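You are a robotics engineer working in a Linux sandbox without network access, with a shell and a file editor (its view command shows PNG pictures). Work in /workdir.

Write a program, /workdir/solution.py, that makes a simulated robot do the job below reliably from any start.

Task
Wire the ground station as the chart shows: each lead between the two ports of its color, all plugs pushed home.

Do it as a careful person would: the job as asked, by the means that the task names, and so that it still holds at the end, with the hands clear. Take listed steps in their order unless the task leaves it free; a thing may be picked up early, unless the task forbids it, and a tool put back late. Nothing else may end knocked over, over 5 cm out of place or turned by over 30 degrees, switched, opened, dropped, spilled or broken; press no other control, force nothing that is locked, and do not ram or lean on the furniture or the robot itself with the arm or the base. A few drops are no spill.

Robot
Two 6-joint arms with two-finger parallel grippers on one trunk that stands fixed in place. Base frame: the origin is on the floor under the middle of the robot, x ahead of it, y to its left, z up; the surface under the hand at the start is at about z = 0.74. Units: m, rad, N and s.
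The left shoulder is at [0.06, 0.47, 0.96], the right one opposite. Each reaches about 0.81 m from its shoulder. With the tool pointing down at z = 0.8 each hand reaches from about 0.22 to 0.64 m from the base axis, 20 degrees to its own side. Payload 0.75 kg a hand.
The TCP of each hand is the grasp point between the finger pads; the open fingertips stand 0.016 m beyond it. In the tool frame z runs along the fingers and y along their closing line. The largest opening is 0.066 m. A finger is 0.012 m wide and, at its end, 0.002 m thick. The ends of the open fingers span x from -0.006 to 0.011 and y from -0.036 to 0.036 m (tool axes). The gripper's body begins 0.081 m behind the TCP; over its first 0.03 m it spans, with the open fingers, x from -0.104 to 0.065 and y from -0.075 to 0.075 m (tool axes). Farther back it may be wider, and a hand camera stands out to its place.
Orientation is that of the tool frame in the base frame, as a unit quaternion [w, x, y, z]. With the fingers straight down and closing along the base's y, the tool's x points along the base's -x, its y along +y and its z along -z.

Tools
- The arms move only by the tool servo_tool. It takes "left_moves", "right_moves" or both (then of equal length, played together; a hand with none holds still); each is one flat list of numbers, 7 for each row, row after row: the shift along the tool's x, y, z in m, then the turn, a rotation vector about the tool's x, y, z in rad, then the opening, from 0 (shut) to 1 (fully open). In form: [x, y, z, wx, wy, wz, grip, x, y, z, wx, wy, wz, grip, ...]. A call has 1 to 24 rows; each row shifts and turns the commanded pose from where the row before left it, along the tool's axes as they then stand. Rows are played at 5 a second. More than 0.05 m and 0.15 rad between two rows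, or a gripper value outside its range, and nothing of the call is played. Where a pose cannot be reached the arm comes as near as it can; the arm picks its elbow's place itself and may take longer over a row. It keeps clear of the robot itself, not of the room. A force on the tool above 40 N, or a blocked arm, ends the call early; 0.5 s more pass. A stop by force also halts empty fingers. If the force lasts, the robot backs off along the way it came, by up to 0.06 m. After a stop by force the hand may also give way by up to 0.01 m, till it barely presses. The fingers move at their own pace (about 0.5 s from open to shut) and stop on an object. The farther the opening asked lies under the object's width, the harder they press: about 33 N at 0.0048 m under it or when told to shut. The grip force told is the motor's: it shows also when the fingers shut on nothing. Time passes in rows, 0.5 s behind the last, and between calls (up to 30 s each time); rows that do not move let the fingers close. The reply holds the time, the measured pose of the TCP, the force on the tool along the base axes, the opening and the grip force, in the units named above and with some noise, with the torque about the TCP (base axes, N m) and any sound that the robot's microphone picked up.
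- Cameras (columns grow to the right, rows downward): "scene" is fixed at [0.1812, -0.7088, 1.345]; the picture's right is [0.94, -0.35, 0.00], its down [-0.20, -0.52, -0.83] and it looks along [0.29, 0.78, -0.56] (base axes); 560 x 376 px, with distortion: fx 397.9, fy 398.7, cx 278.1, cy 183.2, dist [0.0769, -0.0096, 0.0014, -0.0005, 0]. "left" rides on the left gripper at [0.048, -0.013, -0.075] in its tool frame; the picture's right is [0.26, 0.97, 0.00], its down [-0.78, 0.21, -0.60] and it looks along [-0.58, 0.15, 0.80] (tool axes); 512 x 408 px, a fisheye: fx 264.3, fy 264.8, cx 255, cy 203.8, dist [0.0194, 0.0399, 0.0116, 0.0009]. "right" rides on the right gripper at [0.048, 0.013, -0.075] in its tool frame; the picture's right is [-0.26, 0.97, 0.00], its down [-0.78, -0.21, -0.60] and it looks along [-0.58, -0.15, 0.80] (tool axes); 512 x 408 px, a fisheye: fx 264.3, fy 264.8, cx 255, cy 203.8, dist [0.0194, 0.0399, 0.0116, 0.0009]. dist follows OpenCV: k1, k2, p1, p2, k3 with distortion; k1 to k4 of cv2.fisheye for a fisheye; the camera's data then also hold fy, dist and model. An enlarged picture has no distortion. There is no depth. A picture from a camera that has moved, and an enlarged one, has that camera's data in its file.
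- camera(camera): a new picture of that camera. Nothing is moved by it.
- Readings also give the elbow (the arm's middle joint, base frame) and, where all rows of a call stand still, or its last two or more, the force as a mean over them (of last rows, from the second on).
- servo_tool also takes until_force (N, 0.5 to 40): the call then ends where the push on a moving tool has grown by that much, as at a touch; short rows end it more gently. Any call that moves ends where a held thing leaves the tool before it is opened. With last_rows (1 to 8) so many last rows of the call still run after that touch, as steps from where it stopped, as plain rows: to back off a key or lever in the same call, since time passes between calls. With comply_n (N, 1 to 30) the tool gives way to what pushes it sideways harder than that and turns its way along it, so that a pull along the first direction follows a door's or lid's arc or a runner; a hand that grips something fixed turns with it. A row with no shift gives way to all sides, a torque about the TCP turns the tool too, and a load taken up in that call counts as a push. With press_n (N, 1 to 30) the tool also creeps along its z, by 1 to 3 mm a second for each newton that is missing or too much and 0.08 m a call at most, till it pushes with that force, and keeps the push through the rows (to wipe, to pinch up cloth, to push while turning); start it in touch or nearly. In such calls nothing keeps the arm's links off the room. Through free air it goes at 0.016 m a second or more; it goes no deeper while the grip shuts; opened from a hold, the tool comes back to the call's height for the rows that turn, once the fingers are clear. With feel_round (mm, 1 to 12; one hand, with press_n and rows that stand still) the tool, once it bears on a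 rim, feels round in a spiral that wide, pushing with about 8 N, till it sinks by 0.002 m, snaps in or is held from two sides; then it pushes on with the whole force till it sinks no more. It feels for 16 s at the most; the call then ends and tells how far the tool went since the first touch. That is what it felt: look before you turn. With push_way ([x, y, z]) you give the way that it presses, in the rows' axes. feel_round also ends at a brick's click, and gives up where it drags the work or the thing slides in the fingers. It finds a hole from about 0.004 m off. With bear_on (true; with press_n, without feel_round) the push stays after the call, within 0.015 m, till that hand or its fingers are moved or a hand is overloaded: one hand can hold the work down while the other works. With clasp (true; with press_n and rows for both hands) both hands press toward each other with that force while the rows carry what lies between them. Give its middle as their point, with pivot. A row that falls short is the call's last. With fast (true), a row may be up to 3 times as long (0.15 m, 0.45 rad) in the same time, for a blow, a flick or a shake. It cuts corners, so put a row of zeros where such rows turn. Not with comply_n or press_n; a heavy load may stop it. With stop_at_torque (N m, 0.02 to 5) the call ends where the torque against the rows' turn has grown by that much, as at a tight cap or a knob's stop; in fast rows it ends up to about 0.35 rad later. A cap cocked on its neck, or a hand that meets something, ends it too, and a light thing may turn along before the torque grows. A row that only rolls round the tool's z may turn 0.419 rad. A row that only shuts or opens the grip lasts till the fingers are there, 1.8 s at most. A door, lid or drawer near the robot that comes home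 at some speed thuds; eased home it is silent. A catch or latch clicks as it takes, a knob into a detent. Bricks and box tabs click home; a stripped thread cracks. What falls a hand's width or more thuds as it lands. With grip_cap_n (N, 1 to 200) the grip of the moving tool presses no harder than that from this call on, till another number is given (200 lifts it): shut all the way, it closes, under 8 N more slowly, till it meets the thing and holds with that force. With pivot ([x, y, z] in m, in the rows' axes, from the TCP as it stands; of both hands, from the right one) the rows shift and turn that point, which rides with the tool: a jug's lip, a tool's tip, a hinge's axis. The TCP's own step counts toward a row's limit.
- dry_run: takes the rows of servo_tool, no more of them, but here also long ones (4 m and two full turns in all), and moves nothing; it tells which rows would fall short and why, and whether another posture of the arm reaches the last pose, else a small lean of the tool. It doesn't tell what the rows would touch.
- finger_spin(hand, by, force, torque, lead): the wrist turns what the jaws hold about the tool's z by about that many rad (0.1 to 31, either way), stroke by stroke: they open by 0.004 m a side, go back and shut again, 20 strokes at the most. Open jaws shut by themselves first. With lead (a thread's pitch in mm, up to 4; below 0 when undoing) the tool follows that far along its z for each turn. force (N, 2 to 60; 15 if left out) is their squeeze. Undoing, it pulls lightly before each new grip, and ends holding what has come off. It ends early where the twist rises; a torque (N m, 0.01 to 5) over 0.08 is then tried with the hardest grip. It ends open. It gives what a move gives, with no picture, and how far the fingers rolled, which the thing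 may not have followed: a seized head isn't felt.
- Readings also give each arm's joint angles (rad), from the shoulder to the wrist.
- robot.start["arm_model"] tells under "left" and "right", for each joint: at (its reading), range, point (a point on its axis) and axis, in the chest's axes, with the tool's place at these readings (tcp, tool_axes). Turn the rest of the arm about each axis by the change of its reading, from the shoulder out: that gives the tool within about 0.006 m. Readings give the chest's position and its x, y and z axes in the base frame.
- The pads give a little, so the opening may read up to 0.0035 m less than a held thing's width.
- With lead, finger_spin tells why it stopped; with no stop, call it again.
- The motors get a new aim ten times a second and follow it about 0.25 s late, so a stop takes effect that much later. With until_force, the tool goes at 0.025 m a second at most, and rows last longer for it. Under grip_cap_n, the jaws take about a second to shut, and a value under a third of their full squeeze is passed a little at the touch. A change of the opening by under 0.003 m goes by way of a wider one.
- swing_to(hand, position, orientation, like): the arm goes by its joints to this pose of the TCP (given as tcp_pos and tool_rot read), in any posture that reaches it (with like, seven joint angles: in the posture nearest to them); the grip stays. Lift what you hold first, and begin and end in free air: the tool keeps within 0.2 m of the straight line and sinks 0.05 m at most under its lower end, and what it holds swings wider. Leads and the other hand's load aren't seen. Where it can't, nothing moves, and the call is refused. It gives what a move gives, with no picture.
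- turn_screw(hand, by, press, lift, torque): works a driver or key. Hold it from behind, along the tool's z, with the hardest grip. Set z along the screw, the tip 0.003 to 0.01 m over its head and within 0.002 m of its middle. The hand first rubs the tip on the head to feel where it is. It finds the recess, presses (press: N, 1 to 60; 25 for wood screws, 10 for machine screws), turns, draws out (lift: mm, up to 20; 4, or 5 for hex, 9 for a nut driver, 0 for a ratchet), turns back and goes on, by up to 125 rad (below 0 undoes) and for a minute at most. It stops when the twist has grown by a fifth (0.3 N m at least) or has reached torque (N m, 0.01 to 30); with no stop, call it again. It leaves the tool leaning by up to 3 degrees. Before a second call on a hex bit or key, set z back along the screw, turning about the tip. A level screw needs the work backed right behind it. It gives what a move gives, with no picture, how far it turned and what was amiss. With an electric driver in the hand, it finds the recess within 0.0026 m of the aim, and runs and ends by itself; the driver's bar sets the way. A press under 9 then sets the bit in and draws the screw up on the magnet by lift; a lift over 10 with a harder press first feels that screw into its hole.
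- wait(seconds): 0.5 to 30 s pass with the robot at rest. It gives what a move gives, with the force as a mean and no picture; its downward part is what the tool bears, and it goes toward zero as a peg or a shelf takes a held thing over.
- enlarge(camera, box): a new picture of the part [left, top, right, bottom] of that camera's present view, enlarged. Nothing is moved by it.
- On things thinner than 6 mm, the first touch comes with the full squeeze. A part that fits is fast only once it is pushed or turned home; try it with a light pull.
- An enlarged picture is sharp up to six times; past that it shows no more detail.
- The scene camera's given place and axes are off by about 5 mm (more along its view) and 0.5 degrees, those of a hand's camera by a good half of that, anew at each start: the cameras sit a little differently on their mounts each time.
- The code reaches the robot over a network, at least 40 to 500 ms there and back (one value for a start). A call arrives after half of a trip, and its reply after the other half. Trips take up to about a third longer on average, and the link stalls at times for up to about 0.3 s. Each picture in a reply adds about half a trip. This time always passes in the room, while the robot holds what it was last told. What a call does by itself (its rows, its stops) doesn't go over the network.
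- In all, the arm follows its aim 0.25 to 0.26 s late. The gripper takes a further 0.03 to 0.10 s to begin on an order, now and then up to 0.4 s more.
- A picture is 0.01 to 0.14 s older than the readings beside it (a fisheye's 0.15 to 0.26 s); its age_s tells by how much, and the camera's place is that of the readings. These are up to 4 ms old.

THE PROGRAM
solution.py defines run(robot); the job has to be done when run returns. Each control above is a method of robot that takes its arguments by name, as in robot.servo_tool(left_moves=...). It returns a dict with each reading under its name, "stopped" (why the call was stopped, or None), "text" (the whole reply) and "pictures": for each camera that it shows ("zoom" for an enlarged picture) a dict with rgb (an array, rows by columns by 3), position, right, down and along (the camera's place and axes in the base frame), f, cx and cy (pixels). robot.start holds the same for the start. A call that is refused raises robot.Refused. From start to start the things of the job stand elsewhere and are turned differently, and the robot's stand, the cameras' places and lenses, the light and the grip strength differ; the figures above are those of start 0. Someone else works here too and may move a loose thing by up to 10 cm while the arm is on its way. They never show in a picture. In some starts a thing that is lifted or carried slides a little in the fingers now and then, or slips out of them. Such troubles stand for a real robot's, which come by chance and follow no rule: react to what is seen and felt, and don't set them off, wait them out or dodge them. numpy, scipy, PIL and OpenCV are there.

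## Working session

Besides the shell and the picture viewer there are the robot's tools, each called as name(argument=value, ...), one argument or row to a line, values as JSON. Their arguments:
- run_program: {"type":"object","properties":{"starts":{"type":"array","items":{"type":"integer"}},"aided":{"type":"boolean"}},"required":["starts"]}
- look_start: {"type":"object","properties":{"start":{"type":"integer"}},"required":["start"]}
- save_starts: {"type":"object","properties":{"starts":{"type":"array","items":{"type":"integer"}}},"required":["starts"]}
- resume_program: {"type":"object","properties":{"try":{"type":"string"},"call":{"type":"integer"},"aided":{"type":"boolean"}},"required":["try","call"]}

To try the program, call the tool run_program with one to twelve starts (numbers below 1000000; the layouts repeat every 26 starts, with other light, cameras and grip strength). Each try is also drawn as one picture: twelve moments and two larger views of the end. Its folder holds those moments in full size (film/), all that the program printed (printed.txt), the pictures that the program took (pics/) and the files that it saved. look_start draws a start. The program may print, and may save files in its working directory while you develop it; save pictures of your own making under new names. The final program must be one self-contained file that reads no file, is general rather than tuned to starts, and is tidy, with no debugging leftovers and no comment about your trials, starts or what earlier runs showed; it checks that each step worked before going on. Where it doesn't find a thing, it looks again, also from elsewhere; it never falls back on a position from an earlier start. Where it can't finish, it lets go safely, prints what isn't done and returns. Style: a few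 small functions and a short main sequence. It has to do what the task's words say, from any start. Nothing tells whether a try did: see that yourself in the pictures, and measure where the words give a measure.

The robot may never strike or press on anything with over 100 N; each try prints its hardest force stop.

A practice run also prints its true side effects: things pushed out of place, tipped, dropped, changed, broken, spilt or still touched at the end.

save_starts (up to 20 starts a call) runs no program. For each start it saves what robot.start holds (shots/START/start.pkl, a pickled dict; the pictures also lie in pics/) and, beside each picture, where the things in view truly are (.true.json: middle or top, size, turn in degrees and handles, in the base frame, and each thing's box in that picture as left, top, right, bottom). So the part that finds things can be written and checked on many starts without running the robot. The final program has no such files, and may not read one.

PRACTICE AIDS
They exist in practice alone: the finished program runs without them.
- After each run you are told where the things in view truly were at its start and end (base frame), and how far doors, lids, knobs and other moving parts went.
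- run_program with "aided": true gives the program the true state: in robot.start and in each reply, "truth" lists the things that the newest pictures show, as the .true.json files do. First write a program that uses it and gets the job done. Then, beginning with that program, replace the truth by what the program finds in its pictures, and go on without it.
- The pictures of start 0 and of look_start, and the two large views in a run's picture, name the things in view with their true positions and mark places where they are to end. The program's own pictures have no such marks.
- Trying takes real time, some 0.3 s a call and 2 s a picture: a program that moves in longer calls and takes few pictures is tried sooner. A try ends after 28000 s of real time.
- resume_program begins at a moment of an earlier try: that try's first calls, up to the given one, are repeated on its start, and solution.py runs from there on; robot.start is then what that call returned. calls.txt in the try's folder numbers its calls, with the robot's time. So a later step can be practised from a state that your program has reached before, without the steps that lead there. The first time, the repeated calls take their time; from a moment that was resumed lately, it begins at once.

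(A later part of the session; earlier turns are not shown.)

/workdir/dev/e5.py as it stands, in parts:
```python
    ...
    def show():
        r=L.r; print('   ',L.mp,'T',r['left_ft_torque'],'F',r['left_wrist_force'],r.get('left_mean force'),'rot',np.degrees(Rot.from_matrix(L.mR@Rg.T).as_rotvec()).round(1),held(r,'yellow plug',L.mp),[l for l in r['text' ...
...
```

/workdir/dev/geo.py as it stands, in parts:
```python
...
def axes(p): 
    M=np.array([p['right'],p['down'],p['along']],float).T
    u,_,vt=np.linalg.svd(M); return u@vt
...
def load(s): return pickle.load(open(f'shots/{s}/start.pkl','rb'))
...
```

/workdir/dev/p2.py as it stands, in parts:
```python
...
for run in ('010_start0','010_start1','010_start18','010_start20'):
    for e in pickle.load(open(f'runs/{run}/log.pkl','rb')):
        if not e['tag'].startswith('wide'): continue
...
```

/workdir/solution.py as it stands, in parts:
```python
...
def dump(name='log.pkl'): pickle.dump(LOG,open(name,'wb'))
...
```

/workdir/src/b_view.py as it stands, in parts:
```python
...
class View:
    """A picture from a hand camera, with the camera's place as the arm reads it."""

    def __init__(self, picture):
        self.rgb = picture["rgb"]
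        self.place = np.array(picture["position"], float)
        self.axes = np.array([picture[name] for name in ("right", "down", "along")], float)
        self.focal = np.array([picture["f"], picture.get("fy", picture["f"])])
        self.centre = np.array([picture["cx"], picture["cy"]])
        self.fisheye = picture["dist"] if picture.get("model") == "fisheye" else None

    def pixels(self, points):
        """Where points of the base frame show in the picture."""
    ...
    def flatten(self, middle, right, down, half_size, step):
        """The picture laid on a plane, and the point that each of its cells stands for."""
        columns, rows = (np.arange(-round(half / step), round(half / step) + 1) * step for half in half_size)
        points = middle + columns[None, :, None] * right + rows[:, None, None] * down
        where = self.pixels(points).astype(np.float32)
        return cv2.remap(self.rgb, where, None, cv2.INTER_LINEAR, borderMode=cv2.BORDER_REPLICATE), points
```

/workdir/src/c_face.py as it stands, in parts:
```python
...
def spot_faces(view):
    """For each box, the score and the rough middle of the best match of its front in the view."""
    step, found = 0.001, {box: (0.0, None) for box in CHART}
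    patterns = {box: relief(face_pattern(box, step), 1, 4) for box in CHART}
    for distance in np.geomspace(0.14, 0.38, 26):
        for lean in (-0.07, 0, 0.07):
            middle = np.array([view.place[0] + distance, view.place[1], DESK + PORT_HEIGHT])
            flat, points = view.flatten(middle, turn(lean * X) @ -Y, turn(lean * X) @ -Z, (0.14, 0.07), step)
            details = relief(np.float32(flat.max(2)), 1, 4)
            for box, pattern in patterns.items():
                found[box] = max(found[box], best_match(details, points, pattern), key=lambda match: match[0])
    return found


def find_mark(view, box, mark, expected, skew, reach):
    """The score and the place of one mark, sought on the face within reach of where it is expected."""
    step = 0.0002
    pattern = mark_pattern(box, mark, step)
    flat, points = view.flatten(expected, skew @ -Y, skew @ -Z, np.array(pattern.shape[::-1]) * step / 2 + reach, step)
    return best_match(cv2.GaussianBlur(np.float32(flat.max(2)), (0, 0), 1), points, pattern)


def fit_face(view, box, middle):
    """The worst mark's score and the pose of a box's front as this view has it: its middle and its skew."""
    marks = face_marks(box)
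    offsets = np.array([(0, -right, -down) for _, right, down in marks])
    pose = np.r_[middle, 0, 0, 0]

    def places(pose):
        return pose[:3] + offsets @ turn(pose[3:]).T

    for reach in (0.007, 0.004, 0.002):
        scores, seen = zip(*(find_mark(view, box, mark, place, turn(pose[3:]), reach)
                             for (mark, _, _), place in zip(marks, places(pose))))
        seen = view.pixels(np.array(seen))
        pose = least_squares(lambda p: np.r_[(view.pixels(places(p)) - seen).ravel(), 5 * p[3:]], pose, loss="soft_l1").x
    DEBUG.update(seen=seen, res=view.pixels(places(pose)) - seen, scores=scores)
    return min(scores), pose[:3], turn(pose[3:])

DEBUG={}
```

View /workdir/v/g.png

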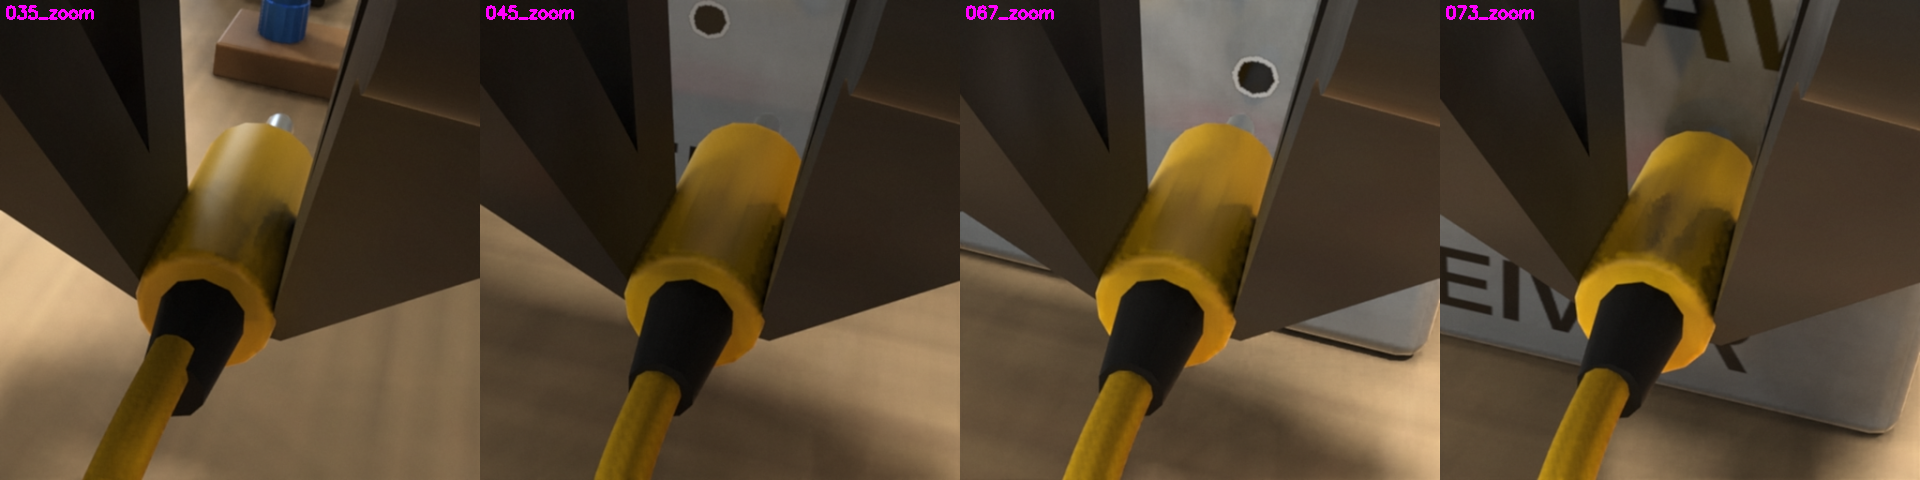

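```bash
cd /workdir && cat > src/a_head.py <<'E'
"""Wires the ground station: finds the boxes by their lettering, then plugs in the leads, one plug at a time."""
from dataclasses import dataclass, field

import cv2
import numpy as np
from scipy.optimize import least_squares
from scipy.spatial.transform import Rotation

# The chart: for each box, its ports from left to right with the colour of their lead.
CHART = {
    "RECEIVER": (("DC", "red"), ("AV", "yellow")),
    "POWER": (("A", "red"), ("B", "blue")),
    "RECORDER": (("IN", "yellow"), ("OUT", "green")),
    "MONITOR": (("DC", "blue"), ("AV", "green")),
}

# Sizes of the things, in m.
DESK = 0.74
PORT_HEIGHT, PORT_SPACING, LABEL_RISE, NAME_DROP = 0.04, 0.06, 0.0207, 0.0263
WORD_SIZE = {
    "DC": (0.0248, 0.0127), "AV": (0.0233, 0.0127), "A": (0.0122, 0.0127), "B": (0.0114, 0.0127),
    "IN": (0.0165, 0.0127), "OUT": (0.031, 0.011), "RECEIVER": (0.076, 0.0108), "POWER": (0.056, 0.0108),
    "RECORDER": (0.081, 0.0103), "MONITOR": (0.0715, 0.0108),
}
BODY_RADIUS, BODY_LENGTH, CABLE_LENGTH = 0.0065, 0.026, 0.45
PIN_LENGTH = {"red": 0.01, "blue": 0.01, "yellow": 0.014, "green": 0.014}
HOLE_RADIUS = {"red": 0.00325, "blue": 0.00325, "yellow": 0.00225, "green": 0.00225}

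# The leads' colours (hue and its spread in degrees, least saturation), once the desk is balanced to WOOD.
TINT = {"red": (358, 16, 0.5), "yellow": (54, 15, 0.58), "green": (128, 42, 0.3), "blue": (222, 28, 0.35)}
WOOD = np.array([1.2, 1.0, 0.73])

# The hand holds a plug with its fingers pitched forward. In tool axes: where the plug points, what is up for it,
# where its body's middle lies, and the hand's outermost corners.
PITCH = 30.0
FORWARD = np.array([-np.cos(np.radians(PITCH)), 0, np.sin(np.radians(PITCH))])
UP = np.array([-FORWARD[2], 0, FORWARD[0]])
HELD = 0.009 * FORWARD - 0.0115 * UP
CORNERS = np.array([(x, side * y, z) for side in (1, -1) for x, y, z in (
    (-0.006, 0.015, 0.016), (0, 0.05, -0.04), (-0.025, 0.075, -0.081), (0.025, 0.075, -0.081),
    (-0.104, 0.03, -0.1), (0.065, 0.03, -0.07))])
WIDE, NARROW = 0.066, 0.026
CARRY_HEIGHT = DESK + 0.08

X, Y, Z = np.eye(3)


class Trouble(Exception):
    """A step did not work."""


def turn(vector):
    return Rotation.from_rotvec(vector).as_matrix()


def turn_between(start, end):
    return Rotation.from_matrix(end @ start.T).as_rotvec()


def unit(vector):
    return vector / np.linalg.norm(vector)


def distance(a, b):
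    return np.linalg.norm(a - b, axis=-1)


def attitude(heading, roll, pitch=PITCH):
    """The tool's axes for a heading from +x, a roll about that heading and a forward pitch, in degrees."""
    return Rotation.from_euler("ZXY", [heading, roll, -pitch], degrees=True).as_matrix() @ np.diag([-1.0, 1, -1])


def angles_of(rot):
    return Rotation.from_matrix(rot @ np.diag([-1.0, 1, -1])).as_euler("ZXY", degrees=True) * (1, 1, -1)

E
python3 - <<'E'
s=open('/workdir/src/b_view.py').read()
s=s.replace('''    def __init__(self, picture):
        self.rgb = picture["rgb"]
''','''    def __init__(self, picture, balance=1.0):
        self.rgb = np.float32(picture["rgb"] * balance / 255)
''')
open('/workdir/src/b_view.py','w').write(s)
s=open('/workdir/src/c_face.py').read()
s=s.replace('np.float32(flat.max(2))','flat.max(2)').replace('for distance in np.geomspace','for ahead in np.geomspace').replace('view.place[0] + distance','view.place[0] + ahead')
s=s.replace('''    DEBUG.update(seen=seen, res=view.pixels(places(pose)) - seen, scores=scores)
''','').replace('\nDEBUG={}\n','')
open('/workdir/src/c_face.py','w').write(s)
E
cat > src/d_leads.py <<'E'

# ---------------------------------------------------------------- the leads

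@dataclass
class Spot:
    """A place to take hold of a lead: a plug's body, with the way that it points, or a bit of cable."""
    colour: str
    centre: np.ndarray
    axis: np.ndarray
    seen_in: object = None


def colour_mask(rgb, colour):
    hue, saturation, value = cv2.split(cv2.cvtColor(rgb, cv2.COLOR_RGB2HSV))
    middle, spread, least = TINT[colour]
    return np.uint8((np.abs((hue - middle + 180) % 360 - 180) < spread) & (saturation > least) & (value > 0.12))


def white_balance(view):
    """The gains that give the desk, which fills the near side of the view, the colour WOOD."""
    near = view.rgb[:len(view.rgb) // 3].reshape(-1, 3)
    wood = near[(near[:, 0] > 0.3) & (near[:, 0] < 0.98) & (near[:, 0] > 1.2 * near[:, 2])]
    return WOOD / np.median(wood / wood[:, 1:2], axis=0) if len(wood) > 500 else 1.0


def disc(diameter):
    return cv2.getStructuringElement(cv2.MORPH_ELLIPSE, (diameter, diameter))


def long_axis(points):
    return np.linalg.svd(points - points.mean(0), full_matrices=False)[2][0]


class DeskMap:
    """What a view shows of the leads that lie on a patch of the desk."""
    STEP = 0.001

    def __init__(self, view, middle, half_size):
        self.view = view
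        rgb, self.points = view.flatten(np.r_[middle[:2], DESK + BODY_RADIUS], X, Y, half_size, self.STEP)
        where = view.pixels(self.points)
        inside = ((where > 0) & (where < np.array(view.rgb.shape[1::-1]) - 1)).all(2)
        self.masks = {colour: colour_mask(rgb, colour) & inside for colour in TINT}
        self.brightness = rgb.max(2)

    def around(self, layer, spot, along, across):
        """The cells of a layer within a rectangle that is given in a spot's own axes."""
        u, v = np.meshgrid(np.arange(*along, self.STEP), np.arange(*across, self.STEP))
        places = spot.centre + u[..., None] * spot.axis + v[..., None] * np.cross(Z, spot.axis)
        cells = np.float32((places - self.points[0, 0])[..., :2] / self.STEP)
        return cv2.remap(np.float32(layer), cells, None, cv2.INTER_LINEAR, borderMode=cv2.BORDER_REPLICATE)

    def crowded(self, spot):
        """Whether another lead lies where the fingers would come down."""
        others = sum(mask for colour, mask in self.masks.items() if colour != spot.colour)
        return self.around(others, spot, (-0.018, 0.012), (-0.018, 0.018)).mean() > 0.03

    def rear_score(self, spot):
        """How clearly a dark boot, with the cable behind it, follows on the rear of a body."""
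        body = np.median(self.around(self.brightness, spot, (-0.008, 0.008), (-0.004, 0.004)))
        boot = np.percentile(self.around(self.brightness, spot, (-0.026, -0.014), (-0.005, 0.005)), 15)
        cable = self.around(self.masks[spot.colour], spot, (-0.045, -0.028), (-0.016, 0.016)).max(0).mean()
        return (1 - boot / body) * min(1, 0.25 + 2 * cable)

    def plugs(self, colour):
        bodies = cv2.morphologyEx(cv2.morphologyEx(self.masks[colour], cv2.MORPH_CLOSE, disc(3)), cv2.MORPH_OPEN, disc(9))
        count, labels = cv2.connectedComponents(bodies)
        blobs = [self.points[labels == label] for label in range(1, count)]
        plugs = [max((Spot(colour, blob.mean(0), way * long_axis(blob), self) for way in (1, -1)), key=self.rear_score)
                 for blob in blobs if 170 < len(blob) < 900]
        return [plug for plug in plugs if self.rear_score(plug) > 0.42]

    def cable(self, colour, near):
        """Bits of a lead's cable, those nearest to a point first."""
        mask = self.masks[colour]
        thick = cv2.dilate(cv2.morphologyEx(mask, cv2.MORPH_OPEN, disc(9)), disc(25))
        points = self.points[mask > thick]
        for point in points[np.argsort(distance(points, near))][::12]:
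            bit = points[distance(points, point) < 0.012]
            if len(bit) > 40 and distance(bit.mean(0), point) < 0.004:
                yield Spot(colour, bit.mean(0), long_axis(bit), self)


def fit_body(view, guess):
    """The plug whose body's outline best covers the patch of its colour near the guess; None if there is none."""
    millimetre = view.focal[0] * 0.001 / distance(guess.centre, view.place)
    mask = cv2.morphologyEx(colour_mask(view.rgb, guess.colour), cv2.MORPH_OPEN, disc(int(millimetre) | 1))
    patches = [c[:, 0] for c in cv2.findContours(mask, cv2.RETR_EXTERNAL, cv2.CHAIN_APPROX_NONE)[0]
               if cv2.contourArea(c) > 90 * millimetre ** 2]
    if not patches:
        return None
    edge = min(patches, key=lambda patch: distance(patch.mean(0), view.pixels(guess.centre)))[::3]
    circle = np.linspace(0, 2 * np.pi, 360, endpoint=False)
    ways = np.array([np.cos(circle), np.sin(circle)])
    extent = edge @ ways
    extent = extent[(extent - extent.max(0)).max(1) > -0.3 * millimetre]
    side = unit(np.cross(Z, guess.axis))
    up = np.cross(guess.axis, side)
    start = view.pixels(guess.centre)

    def body(change):
        return guess.centre + change[:3], turn(change[3] * side + change[4] * up)

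    def misfit(change):
        centre, twist = body(change)
        rim = 0.99 * BODY_RADIUS * ways.T[::10] @ (side, up)
        outline = view.pixels(centre + np.r_[rim + guess.axis * BODY_LENGTH / 2, rim - guess.axis * BODY_LENGTH / 2] @ twist.T)
        return np.r_[(extent - (outline @ ways).max(0)).max(1) / millimetre, change * (30, 30, 30, 1, 1)]

    change = np.zeros(5)
    for loss, scale in (("soft_l1", 1.0), ("cauchy", 0.2)):
        change = least_squares(misfit, change, loss=loss, f_scale=scale, x_scale=(0.01, 0.01, 0.01, 0.5, 0.5), max_nfev=40).x
    if np.median(np.abs(misfit(change))) > 0.4:
        return None
    centre, twist = body(change)
    return Spot(guess.colour, centre, twist @ guess.axis)

E
cat > src/e_arm.py <<'E'

# ---------------------------------------------------------------- the arms

class Arm:
    """One arm. Its joints stick, so it keeps track of its command and of how far each joint trails it."""

    def __init__(self, robot, side):
        self.robot, self.side, self.sign = robot, side, 1 if side == "left" else -1
        self.model = robot.start["arm_model"][side]
        self.shoulder = np.add(robot.start["chest position"], self.model["point"][1])
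        self.read(robot.start)
        self.aim, self.opening = (self.pos, self.rot), WIDE
        self.trail = np.outer((-1, 1), (0.005, 0.011, 0.006, 0.006, 0.006, 0.005))
        first = View(robot.start["pictures"][side])
        self.balance = white_balance(first)
        self.lens, self.mount = first, (self.rot.T @ (first.place - self.pos), first.axes @ self.rot)

    def read(self, reply):
        self.pos = np.array(reply[self.side + "_tcp_pos"])
        self.rot = Rotation.from_quat(np.roll(reply[self.side + "_tool_rot"], -1)).as_matrix()
        self.joints = np.array(reply[self.side + "_joint angles"])
        self.width = reply[self.side + "_width"]
        self.heard = reply["text"]

    def reaches(self, pos, rot):
        """Whether the pose lies well within the arm's length and the wrist's range."""
        wrist = pos - 0.2 * rot[:, 2] - self.shoulder
        length = np.linalg.norm(wrist)
        if not 0.2 < length < 0.58:
            return False
        dip = np.arccos(length / 0.606) - np.arcsin(wrist[2] / length)
        forearm = Rotation.from_euler("ZY", [np.arctan2(wrist[1], wrist[0]), dip + np.pi / 2]).as_matrix()
        return (np.abs(Rotation.from_matrix(forearm.T @ rot).as_euler("ZYZ")) < (2.6, 2.1, 2.95)).all()

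    def jacobian(self):
        rot, shift, joints = np.eye(3), np.zeros(3), []
        for angle, at, axis, point in zip(self.joints, *(self.model[name] for name in ("at", "axis", "point"))):
            if any(axis):
                axis, point = rot @ axis, rot @ point + shift
                joints.append((axis, point))
                step = turn(axis * (angle - at))
                rot, shift = step @ rot, step @ (shift - point) + point
        tcp = rot @ self.model["tcp"] + shift
        return np.array([[*np.cross(axis, tcp - point), *axis] for axis, point in joints]).T

    def joint_gap(self, pos, rot):
        """How far each joint has to go to bring the tool to a nearby pose."""
        return np.linalg.lstsq(self.jacobian(), np.r_[pos - self.pos, turn_between(self.rot, rot)], rcond=0.01)[0]

    def play(self, poses, **options):
        rows = []
        for pos, rot in poses:
            last_pos, last_rot = self.aim
            rows.append([*last_rot.T @ (pos - last_pos), *last_rot.T @ turn_between(last_rot, rot), self.opening / WIDE])
            self.aim = pos, rot
        for first in range(0, len(rows), 24):
            reply = self.robot.servo_tool(**{self.side + "_moves": np.ravel(rows[first:first + 24]).tolist()}, **options)
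            self.read(reply)
            if reply["stopped"] or options:
                self.aim = self.pos, self.rot
                if not options:
                    raise Trouble(f"the {self.side} arm was stopped: {reply['stopped']}")

    def path(self, pos, rot, step):
        start, first, last = self.aim[0], angles_of(self.aim[1]), angles_of(rot)
        count = int(max(distance(pos, start) / step, np.abs(last - first).sum() / 7)) + 1
        return [(start + (pos - start) * part, attitude(*first + (last - first) * part))
                for part in np.arange(1, count + 1) / count]

    def move(self, pos, rot=None, step=0.035):
        self.play(self.path(np.array(pos), self.aim[1] if rot is None else rot, step))

    def grip(self, opening):
        self.opening = opening
        self.play([self.aim])

    def nudge(self, pos, rot, learn=True):
        """Goes to a nearby pose, commanding each joint as far beyond it as that joint will trail."""
        gap, joints = self.joint_gap(pos, rot), np.arange(6)
        way, moving = np.int8(gap > 0), np.abs(gap) > (0.0004, 0.0004, 0.0005, 0.002, 0.0015, 0.004)
        trail = np.where(moving, self.trail[way, joints], self.trail.mean(0))
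        beyond = self.jacobian() @ trail
        self.move(pos + beyond[:3], turn(beyond[3:]) @ rot, step=0.008)
        if learn:
            surprise = (self.joint_gap(*self.aim) - trail) * moving
            self.trail += 0.4 * surprise
            self.trail[way, joints] += 0.4 * surprise

    def settle(self, pos, rot, within):
        for _ in range(5):
            self.nudge(pos, rot)
            if distance(self.pos, pos) < within:
                break
            if np.linalg.norm(turn_between(self.rot, rot)) < 0.015:
                rot = self.rot

    def look(self, point=None, half_width=None):
        """A picture with the hand at rest: the whole view, or a part around a point, enlarged."""
        self.play([self.aim])
        if point is None:
            return View(self.robot.camera(camera=self.side)["pictures"][self.side], self.balance)
        self.lens.place, self.lens.axes = self.pos + self.rot @ self.mount[0], self.mount[1] @ self.rot.T
        middle = np.clip(self.lens.pixels(point), half_width, np.array(self.lens.rgb.shape[1::-1]) - half_width)
        box = [int(edge) for edge in (*middle - half_width, *middle + half_width)]
        return View(self.robot.enlarge(camera=self.side, box=box)["pictures"]["zoom"], self.balance)

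    def park(self):
        self.move(self.aim[0] + 0.02 * Z + max(0, DESK + 0.1 - self.aim[0][2]) * Z)
        self.move(np.array([min(self.aim[0][0], 0.36), self.aim[0][1], DESK + 0.18]))
        self.opening = WIDE
        self.move(np.array([0.29, 0.3 * self.sign, DESK + 0.23]), attitude(0, 0, 0))

E
cat > src/f_work.py <<'E'

# ---------------------------------------------------------------- the work

@dataclass
class Port:
    box: str
    label: str
    colour: str
    place: np.ndarray
    views: dict = field(default_factory=dict)  # for each arm that reaches it: place, skew and attitude, as that arm has them
    plugged: bool = False
    failures: int = 0


def find_boxes(arms):
    """The rough middle of each box's front, from views along the desk."""
    best = {box: (0.0, None) for box in CHART}
    for x, rise, first in ((0.34, 0.14, 0.3), (0.3, 0.12, 0.36), (0.36, 0.16, 0.33)):
        for arm in arms:
            for y in np.arange(first, -0.01, -0.12) * arm.sign:
                arm.move((x, y, DESK + rise), attitude(0, 0, 20))
                found = spot_faces(arm.look(np.array([x + 0.2, y, DESK + PORT_HEIGHT]), 130))
                best = {box: max(best[box], found[box], key=lambda match: match[0]) for box in CHART}
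            arm.park()
        if all(score > 0.55 for score, _ in best.values()):
            break
    return {box: middle for box, (score, middle) in best.items() if score > 0.5}


def measure_box(arm, box, middle, rot):
    """The middle and the skew of a box's front, seen from close by at the attitude for plugging in."""
    for back, aside in ((0.11, 0), (0.13, 0), (0.12, 0.015), (0.12, -0.015)):
        arm.move((middle[0] - back, middle[1] + aside, DESK + 0.08), rot)
        arm.move(arm.aim[0] + (0.01, 0, -0.02))
        view = arm.look(middle, 110)
        score, rough = spot_faces(view)[box]
        if score > 0.45:
            score, seen, skew = fit_face(view, box, rough)
            if score > 0.6:
                return arm.pos + skew.T @ (seen - arm.pos), skew
    return None


def survey(arms):
    """All ports, each measured by the arms that can plug into it."""
    boxes = find_boxes(arms)
    offsets = (Y * PORT_SPACING / 2, -Y * PORT_SPACING / 2)
    ports = {box: [Port(box, *marking, middle + offset) for marking, offset in zip(CHART[box], offsets)]
             for box, middle in boxes.items()}
    for arm in arms:
        for box, middle in sorted(boxes.items(), key=lambda item: -arm.sign * item[1][1]):
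            rot = attitude(0, -arm.sign * np.clip(150 * (0.12 - arm.sign * middle[1]), 0, 20))
            in_reach = [arm.reaches(port.place - BODY_LENGTH / 2 * X - rot @ HELD, rot) for port in ports[box]]
            measured = measure_box(arm, box, middle, rot) if any(in_reach) else None
            for port, offset, reached in zip(ports[box], offsets, in_reach):
                if measured and reached:
                    port.place = measured[0] + offset
                    port.views[arm] = port.place, measured[1], rot
        arm.park()
    return [port for pair in ports.values() for port in pair if port.views]


def loose_plugs(arms, ports, shift):
    """The plugs that lie on the desk, each from the view that was nearest to it."""
    front, found = np.median([port.place[0] for port in ports]), []
    for arm in arms:
        for x, pitch in ((0.29, 0), (0.35, 15)):
            arm.move(np.array([x, 0.22 * arm.sign, DESK + 0.23]) + shift * (1, arm.sign, 1), attitude(0, 0, pitch))
            desk = DeskMap(arm.look(), np.array([front - 0.17, arm.pos[1]]), (0.21, 0.36))
            camera = desk.view.place
            for colour in TINT:
                bodies = [port.place - BODY_LENGTH / 2 * X for port in ports if port.plugged and port.colour == colour]
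                hidden = [camera + (body - camera) * (camera[2] - DESK - BODY_RADIUS) / (camera[2] - body[2]) for body in bodies]
                found += [plug for plug in desk.plugs(colour)
                          if plug.centre[0] < front + 0.025 and all(distance(plug.centre, p) > 0.045 for p in hidden)]
        arm.park()
    plugs = []
    for plug in sorted(found, key=lambda plug: distance(plug.centre, plug.seen_in.view.place)):
        if all(other.colour != plug.colour or distance(other.centre, plug.centre) > 0.06 for other in plugs):
            plugs.append(plug)
    return plugs


def grasp_attitude(arm, spot, ports, most_roll=20):
    """How the arm can take hold of a spot, rolled away from the boxes as little as need be; None if it cannot."""
    heading = np.degrees(np.arctan2(spot.axis[1], spot.axis[0]))
    near = min(ports, key=lambda port: abs(port.place[1] - spot.centre[1]))
    if abs(heading) > 135 or any(port.plugged and distance(port.place - 0.02 * X, spot.centre) < 0.075 for port in ports):
        return None
    for roll in sorted(np.arange(-most_roll, most_roll + 1, 10), key=abs):
        rot = attitude(heading, roll)
        pos = spot.centre - rot @ HELD
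        if (pos + CORNERS @ rot.T)[:, 0].max() < near.place[0] - 0.012 and arm.reaches(pos, rot):
            return rot
    return None


def hover(arm, spot, rot, locate):
    """Brings the hand over a spot, and finds the spot anew in the view from there."""
    for _ in range(4):
        arm.move(spot.centre - rot @ HELD - 0.1 * rot[:, 2], rot)
        nearer = locate(DeskMap(arm.look(), spot.centre, (0.14, 0.14)), spot)
        if nearer is None:
            break
        if distance(nearer.centre, spot.centre) < 0.04:
            return nearer
        spot = nearer
    raise Trouble(f"the {spot.colour} lead was not where it had been seen")


def nearest_plug(desk, spot):
    return min(desk.plugs(spot.colour), key=lambda plug: distance(plug.centre, spot.centre), default=None)


def nearest_cable(desk, spot):
    bit = next(desk.cable(spot.colour, spot.centre), None)
    return bit and Spot(bit.colour, bit.centre, bit.axis * np.sign(bit.axis @ spot.axis))


def close_on(arm, spot, rot):
    """Lowers the fingers on both sides of a spot till their tips rest on the desk, and shuts them."""
    pos = spot.centre - rot @ HELD
    arm.settle(pos + 0.02 * rot @ UP, rot, 0.0015)
    arm.nudge(pos - 0.004 * Z, rot, learn=False)
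    arm.grip(0)


def held_plug(arm, colour, view=None):
    """The plug in the fingers, as the hand's camera has it."""
    guess = Spot(colour, arm.pos + arm.rot @ HELD, arm.rot @ FORWARD)
    plug = fit_body(view or arm.look(guess.centre, 60), guess) if 0.008 < arm.width < 0.015 else None
    if plug is None or distance(plug.centre, guess.centre) > 0.015:
        raise Trouble(f"the {colour} plug is not in the fingers")
    ahead, aside, above = np.array([FORWARD, Y, UP]) @ arm.rot.T @ (plug.centre - guess.centre)
    if not (-0.007 < ahead < 0.007 and above > -0.007 and plug.axis @ guess.axis > np.cos(np.radians(15))):
        raise Trouble(f"the {colour} plug sits badly in the fingers")
    return plug


def pick_up(arm, plug, ports):
    """Takes a plug from the desk. Returns None, or the plug as now seen if the hand cannot get at it."""
    arm.opening = NARROW
    plug = hover(arm, plug, grasp_attitude(arm, plug, ports), nearest_plug)
    for _ in range(3):
        rot = grasp_attitude(arm, plug, ports)
        if rot is None:
            return plug
        arm.move(plug.centre - rot @ HELD + 0.028 * rot @ UP, rot)
        nearer = fit_body(arm.look(plug.centre, 70), plug)
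        if nearer is None:
            raise Trouble(f"the {plug.colour} plug did not show from close by")
        agreed = distance(nearer.centre, plug.centre) < 0.012 and nearer.axis @ plug.axis > 0.98
        plug = Spot(plug.colour, nearer.centre, unit(nearer.axis * (1, 1, 0)))
        if agreed:
            break
    rot = attitude(np.degrees(np.arctan2(plug.axis[1], plug.axis[0])), angles_of(rot)[1])
    close_on(arm, plug, rot)
    arm.move(arm.aim[0] + 0.045 * rot @ UP - 0.02 * plug.axis, step=0.015)
    held_plug(arm, plug.colour)
    return None


def line_up(arm, port):
    """Carries the held plug to its port. Returns the tool's pose for the pin's tip to be at the hole."""
    place, skew, rot = port.views[arm]
    clear = place[0] - 0.11
    arm.move((min(arm.aim[0][0], clear), arm.aim[0][1], CARRY_HEIGHT))
    arm.move((clear, place[1], CARRY_HEIGHT), rot)
    pin = BODY_LENGTH / 2 + PIN_LENGTH[port.colour]
    goal = place - pin * X - rot @ HELD
    for attempt in range(5):
        viewpoint = goal - 0.017 * X - 0.004 * arm.sign * rot[:, 1]
        if attempt == 0:
            arm.move(viewpoint - 0.01 * X, rot)
        arm.settle(viewpoint, rot, 0.0015)
        view = arm.look(arm.pos + arm.rot @ (HELD + 0.012 * FORWARD), 60)
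        plug = held_plug(arm, port.colour, view)
        score, hole = find_mark(view, port.box, HOLE_RADIUS[port.colour], arm.pos + skew @ (place - arm.pos), skew, 0.008)
        if score > 0.55:
            place = arm.pos + skew.T @ (hole - arm.pos)
        correction = turn(np.cross(plug.axis, skew @ X))
        rot, goal = correction @ arm.rot, place - skew.T @ correction @ (plug.centre + pin * plug.axis - arm.pos)
        NOTE('line', score=score, turn=np.degrees(turn_between(arm.rot, rot)), off=(goal - 0.017 * X - 0.004 * arm.sign * rot[:, 1] - arm.pos) * 1000, hole=(place - port.views[arm][0]) * 1000)
        if score > 0.55 and plug.axis @ skew @ X > np.cos(np.radians(2.5)) and distance(goal - 0.017 * X, arm.pos) < 0.008:
            return goal, rot
    raise Trouble(f"the port {port.box} {port.label} did not show in front of the plug")


def push_home(arm, port, goal, rot):
    """Feeds the pin into the hole, feeling for it if need be, and pushes till the plug snaps in."""
    arm.settle(goal - 0.004 * X, rot, 0.0007)
    NOTE('before', err=(arm.pos - goal) * 1000, colour=port.colour)
    arm.nudge(goal + 0.007 * X, rot, learn=False)
    NOTE('in', err=(arm.pos - goal) * 1000, colour=port.colour)
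    if arm.pos[0] < goal[0] + 0.003:
        arm.play([arm.aim], press_n=8, feel_round=4, push_way=list(arm.aim[1].T @ X))
        NOTE('felt', err=(arm.pos - goal) * 1000, colour=port.colour)
    line, snapped = arm.pos, "snap" in arm.heard
    for _ in range(14):
        was_home = snapped
        sideways = np.clip(0.6 * (line - arm.pos), -0.001, 0.001) * (0, 1, 1)
        arm.play([(arm.aim[0] + 0.002 * X + sideways, turn(0.7 * turn_between(arm.rot, rot)) @ arm.aim[1])])
        snapped = snapped or "snap" in arm.heard
        NOTE('push', err=(arm.pos - goal) * 1000, colour=port.colour)
        if was_home:
            return
    raise Trouble(f"the {port.colour} plug did not snap into {port.box} {port.label}")


def plug_in(arm, port):
    push_home(arm, port, *line_up(arm, port))
    arm.move(arm.pos, arm.rot)
    arm.grip(NARROW)
    arm.move(arm.aim[0] + 0.035 * arm.rot @ UP - 0.012 * X, step=0.015)
    port.plugged = True


def let_go(arm, ports):
    """Lays down whatever the fingers hold, clear of the boxes."""
    if arm.opening == 0:
        pos, rot = arm.pos, attitude(angles_of(arm.rot)[0], 0)
        clear = min(pos[0], min(port.place[0] for port in ports) - 0.11)
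        arm.move((clear, *pos[1:]), arm.rot, step=0.015)
        arm.move((clear, pos[1], DESK + 0.02), rot, step=0.015)
        arm.grip(NARROW)


def plan_tug(arms, plug, port, ports):
    """The arm, the bit of cable, the attitude and the drag that bring a plug to where it can be picked up."""
    anchors = [other.place - 0.04 * X for other in ports if other.plugged and other.colour == plug.colour]
    ends = [np.array([x, y, plug.centre[2]]) for x in np.arange(0.26, 0.43, 0.04) for y in np.arange(-0.36, 0.37, 0.04)]
    for bit in plug.seen_in.cable(plug.colour, plug.centre):
        length = distance(bit.centre, plug.centre)
        if plug.seen_in.crowded(bit) or length < 0.04:
            continue
        for arm, way in ((arm, way) for arm in arms for way in (1, -1)):
            spot = Spot(bit.colour, bit.centre, way * bit.axis)
            rot = grasp_attitude(arm, Spot(bit.colour, bit.centre + 0.012 * X, spot.axis), ports, 30)
            if rot is None:
                continue
            for end in sorted(ends, key=lambda end: distance(end, bit.centre)):
                drawn = Spot(plug.colour, end + (length + 0.04) * unit(plug.centre - end), unit(plug.centre - end))
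                level = attitude(angles_of(rot)[0], 0)
                if (distance(end, plug.centre) > length + 0.06 and arm.reaches(end - level @ HELD, level)
                        and all(distance(end, anchor) < CABLE_LENGTH - length for anchor in anchors)
                        and any(grasp_attitude(other, drawn, ports, 0) is not None for other in port.views)):
                    return arm, spot, rot, end
    raise Trouble(f"the {plug.colour} lead offers no hold")


def tug(arm, spot, rot, end, ports):
    """Takes a lead by its cable and drags it along the desk."""
    arm.opening = NARROW
    spot = hover(arm, spot, rot, nearest_cable)
    for _ in range(2):
        rot = grasp_attitude(arm, spot, ports, 30)
        if rot is None:
            raise Trouble(f"the {spot.colour} cable lies out of reach")
        arm.move(spot.centre - rot @ HELD + 0.028 * rot @ UP, rot)
        spot = nearest_cable(DeskMap(arm.look(), spot.centre, (0.04, 0.04)), spot) or spot
    close_on(arm, spot, rot)
    arm.move(arm.aim[0] + 0.03 * rot @ UP, step=0.015)
    arm.move((*end[:2], DESK + 0.04), attitude(angles_of(rot)[0], 0), step=0.015)


def port_for(plug, ports):
    """Of the free ports of a plug's colour, the one on the side that it points to."""
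    free = [port for port in ports if port.colour == plug.colour and not port.plugged]
    return max(free, key=lambda port: port.place[1] * plug.axis[1], default=None)


def arm_for(plug, port, ports):
    arms = sorted(port.views, key=lambda arm: distance(arm.shoulder, plug.centre))
    return next((arm for arm in arms if grasp_attitude(arm, plug, ports) is not None), None)


def urgency(plug, ports):
    """Plugs near the boxes come first, before cables hang there; those that are awkward for now can wait."""
    port = port_for(plug, ports)
    out_of_reach = plug.centre[0] < port.place[0] - 0.08 and arm_for(plug, port, ports) is None
    return plug.centre[0] - 0.15 * plug.seen_in.crowded(plug) - 0.3 * out_of_reach - 0.1 * port.failures


def handle(arms, plug, ports):
    """Plugs a plug in, or draws it to a better place if it cannot be picked up where it lies."""
    port = port_for(plug, ports)
    arm = arm_for(plug, port, ports) if port.failures % 3 < 2 else None
    NOTE('handle', colour=plug.colour, at=plug.centre, port=port.box + port.label, arm=arm and arm.side)
    try:
        if arm:
            awkward = pick_up(arm, plug, ports)
            if awkward is None:
                return plug_in(arm, port)
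            arm.park()
        port.failures += port.failures % 3 == 2
        arm, *drag = plan_tug(arms, plug, port, ports)
        NOTE('tug', arm=arm.side, at=drag[0].centre, angles=angles_of(drag[1]), end=drag[2])
        tug(arm, *drag, ports)
    except Trouble as trouble:
        print(trouble)
        port.failures += 1
    finally:
        if arm:
            let_go(arm, ports)
            arm.park()


def run(robot):
    arms = [Arm(robot, side) for side in ("left", "right")]
    for arm in arms:
        arm.park()
    ports = survey(arms)
    misses = 0
    for _ in range(MAX_ROUNDS):
        if all(port.plugged for port in ports) or misses == len(SHIFTS):
            break
        plugs = [plug for plug in loose_plugs(arms, ports, SHIFTS[misses]) if port_for(plug, ports)]
        misses = 0 if plugs else misses + 1
        if plugs:
            handle(arms, max(plugs, key=lambda plug: urgency(plug, ports)), ports)
    print("not plugged in:", [port.box + " " + port.label for port in ports if not port.plugged])


MAX_ROUNDS = 16
SHIFTS = np.array([(0, 0, 0), (0.03, -0.1, 0), (-0.03, 0.1, 0.03), (0.05, -0.05, -0.05)])
E
cat > src/z_hook.py <<'E'


# ======================================================== development hooks
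import pickle, sys, traceback
np.set_printoptions(precision=3, suppress=True, linewidth=200)
LOG, STATE = [], dict(calls=0, reply=None, moved=None, arm=None)
def fmt(v):
    if isinstance(v, np.ndarray): return '[' + ' '.join(f'{x:.3f}' if np.abs(v).max() < 0.8 and np.abs(v).max() > 0.2 and len(v) == 3 and abs(v[2] - 0.76) < 0.06 else f'{x:.1f}' for x in v) + ']'
    return f'{v:.2f}' if isinstance(v, float) else str(v)
def true_plug(colour, pos):
    t = [t for t in (STATE['reply'].get('truth') or []) if t['name'] == colour + ' plug']
    return min(t, key=lambda t: distance(np.array(t['centre']), pos), default=None)
def NOTE(tag, **k):
    extra = ''
    if tag in ('before', 'in', 'felt', 'push'):
        a, r = STATE['arm'], STATE['moved']; t = true_plug(k.pop('colour'), a.pos)
        extra = f" F{fmt(np.array(r[a.side + '_wrist_force']))} w{a.width * 1000:.1f} {r.get('heard') or ''}" + (f" true {t['centre']} {t['yaw']} {t['tilt']}" if t else '')
        if tag == 'felt': extra += ' | ' + ' '.join(l for l in r['text'].split('\n') if ':' not in l or 'stop' in l or 'fe' in l[:3])[:300]
    print(f"{STATE['calls']:4d}", tag, ' '.join(f'{n}={fmt(v)}' for n, v in k.items()) + extra)
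class Proxy:
    def __init__(self, robot): self._r = robot; self.start = robot.start; self.Refused = robot.Refused
    def __getattr__(self, name):
        f = getattr(self._r, name)
        def call(**k):
            r = f(**k); STATE['calls'] += 1; STATE['reply'] = r
            if name == 'servo_tool': STATE['moved'] = r
            else: STATE['pic'] = next(iter(r['pictures'].values()))
            return r
        return call
_look = Arm.look
def look(self, *a):
    v = _look(self, *a); STATE['arm'] = self
    LOG.append(dict(tag=sys._getframe(1).f_code.co_name, call=STATE['calls'], side=self.side, pic=STATE['pic'], balance=self.balance, truth=STATE['reply'].get('truth'), pos=self.pos, rot=self.rot, width=self.width))
    return v
Arm.look = look
_fit = fit_body
def fit_body(view, guess):
    p = _fit(view, guess); a = STATE['arm']; t = true_plug(guess.colour, guess.centre)
    LOG[-1].update(guess=(guess.colour, guess.centre, guess.axis), fit=p and (p.centre, p.axis))
    if p:
        B = np.array([FORWARD, Y, UP]) @ a.rot.T; ax = B @ p.axis
        NOTE('  fit', tool=B @ (p.centre - a.pos - a.rot @ HELD) * 1000, yaw_pitch=np.degrees(ax[1:]), w=a.width * 1000, true=t and (t['centre'], t['yaw'], t['tilt']))
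    else: NOTE('  fit failed')
    return p
_run = run
def run(robot):
    try: _run(Proxy(robot))
    except Exception: traceback.print_exc(file=sys.stdout)
    finally:
        for e in LOG: e['pic'] = dict(e['pic'], rgb=None, png=cv2.imencode('.png', e['pic']['rgb'])[1])
        pickle.dump(LOG, open('log.pkl', 'wb'))
E
cat > mk.sh <<'E'
#!/bin/bash
cd /workdir; cat src/[a-y]_*.py src/z_hook.py > solution.py; python3 -m pyflakes solution.py 2>/dev/null; python3 -c "import ast;ast.parse(open('solution.py').read())"
E
chmod +x mk.sh; sed -i 's/^MAX_ROUNDS = 16/MAX_ROUNDS = 3/' src/f_work.py; ./mk.sh; python3 - <<'E'
import pickle
s=pickle.load(open('/workdir/shots/0/start.pkl','rb')); print(s.keys())
E
```

```text
dict_keys(['stopped', 'text', 'time', 'left_tcp_pos', 'left_tool_rot', 'left_wrist_force', 'left_ft_torque', 'left_width', 'left_finger_force', 'left_joint angles', 'left_elbow', 'right_tcp_pos', 'right_tool_rot', 'right_wrist_force', 'right_ft_torque', 'right_width', 'right_finger_force', 'right_joint angles', 'right_elbow', 'chest position', 'chest axes', 'pictures', 'arm_model'])
```

run_program(
  starts=[0],
  aided=true,
)

```text
start 0: the program ran to its end; ended at 208 s after 195 calls; force stops 0; side effects: none; picture: runs/012_start0/film.png
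truly, at the start (base frame, m): red lead middle [0.43, 0.129, 0.744]; red plug middle [0.488, 0.363, 0.746], turned 177.0 degrees; red plug middle [0.369, -0.104, 0.746], turned 178.0 degrees; blue lead middle [0.315, -0.03, 0.743]; blue plug middle [0.33, 0.217, 0.746], turned 177.0 degrees; blue plug middle [0.303, -0.277, 0.746], turned 177.0 degrees; yellow lead middle [0.439, -0.002, 0.743]; yellow plug middle [0.417, 0.247, 0.746], turned -179.0 degrees; yellow plug middle [0.458, -0.251, 0.746], turned -176.0 degrees; green lead middle [0.284, 0.059, 0.743]; green plug middle [0.311, 0.308, 0.746], turned 174.0 degrees; green plug middle [0.256, -0.189, 0.746], turned 174.0 degrees; blue stick end middle [0.395, 0.415, 0.759], turned -90.0 degrees; blue stick end middle [0.445, 0.415, 0.759], turned -90.0 degrees; peg block middle [0.42, 0.415, 0.747], turned -90.0 degrees; wiring chart middle [0.706, 0.129, 0.923], turned -89.0 degrees
truly, at the end (base frame, m): red lead middle [0.396, 0.117, 0.743]; red plug middle [0.362, -0.126, 0.746], turned 164.0 degrees; blue lead middle [0.315, -0.03, 0.743]; blue plug middle [0.33, 0.217, 0.746], turned 177.0 degrees; blue plug middle [0.303, -0.277, 0.746], turned 177.0 degrees; yellow lead middle [0.431, 0.032, 0.743]; yellow plug middle [0.371, -0.195, 0.746], turned 143.0 degrees; green lead middle [0.284, 0.059, 0.743]; green plug middle [0.311, 0.308, 0.746], turned 174.0 degrees; green plug middle [0.256, -0.189, 0.746], turned 174.0 degrees; stick gimbal middle [0.38, 0.485, 0.762], turned -90.0 degrees; lithium cell middle [0.285, 0.578, 0.757], turned -90.0 degrees; cell rest middle [0.285, 0.63, 0.749], turned -90.0 degrees; radio back shell middle [0.435, 0.63, 0.751], turned -90.0 degrees; lithium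 cell middle [0.285, 0.682, 0.757], turned 90.0 degrees
  78 handle colour=red at=[0.478 0.355 0.747] port=RECEIVERDC arm=None
  78 tug arm=left at=[0.474 0.297 0.746] angles=[76.5 -20.0 30.0] end=[0.380 0.280 0.747]
 117 handle colour=yellow at=[0.471 -0.247 0.747] port=RECORDERIN arm=None
 117 tug arm=right at=[0.465 -0.179 0.746] angles=[89.5 -30.0 30.0] end=[0.380 -0.120 0.747]
 159 handle colour=yellow at=[0.441 -0.050 0.746] port=RECORDERIN arm=left
 171 tug arm=left at=[0.442 -0.091 0.746] angles=[-107.9 30.0 30.0] end=[0.340 -0.080 0.746]
not plugged in: ['RECEIVER DC', 'RECEIVER AV', 'POWER A', 'POWER B', 'RECORDER IN', 'RECORDER OUT', 'MONITOR DC', 'MONITOR AV']
```

```bash
cd /workdir && cat > dev/show.py <<'E'
import sys,pickle,cv2,numpy as np,glob
def montage(ims,cols,size,out='v/g.png',labels=None):
    tiles=[]; H=max(int(size*im.shape[0]/im.shape[1]) for im in ims); H=min(H,int(size*1.6))
    for i,im in enumerate(ims):
        if im.ndim==2: im=np.dstack([im]*3)
        im=np.clip(im,0,255).astype(np.uint8); s=min(size/im.shape[1],H/im.shape[0]); im=cv2.resize(im,None,fx=s,fy=s,interpolation=cv2.INTER_AREA if s<1 else cv2.INTER_CUBIC)
        c=np.zeros((H,size,3),np.uint8); c[:im.shape[0],:im.shape[1]]=im[:H,:size]
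        if labels: cv2.putText(c,str(labels[i]),(4,15),0,0.5,(255,0,255),2)
        tiles.append(c)
    while len(tiles)%cols: tiles.append(tiles[0]*0)
    cv2.imwrite(out,np.vstack([np.hstack(tiles[i:i+cols]) for i in range(0,len(tiles),cols)])[:,:,::-1])
def loadlog(run):
    log=pickle.load(open(glob.glob(f'runs/{run}/log.pkl')[0],'rb'))
    for e in log:
        if e['pic']['rgb'] is None: e['pic']['rgb']=cv2.imdecode(e['pic'].pop('png'),1)
    return log
if __name__=='__main__':
    # show.py cols size run lo hi [tags]
    cols,size,run,lo,hi=int(sys.argv[1]),int(sys.argv[2]),sys.argv[3],int(sys.argv[4]),int(sys.argv[5]); ims=[]; labels=[]
    for e in loadlog(run):
        if lo<=e['call']<=hi and (len(sys.argv)<7 or any(t in e['tag'] for t in sys.argv[6].split(','))): ims.append(e['pic']['rgb'][::-1,::-1]); labels.append(f"{e['call']} {e['side'][0]} {e['tag']}")
    montage(ims,cols,size,'v/g.png',labels)
E
python3 dev/show.py 5 380 012_start0 60 200
```

```text
(no output)
```

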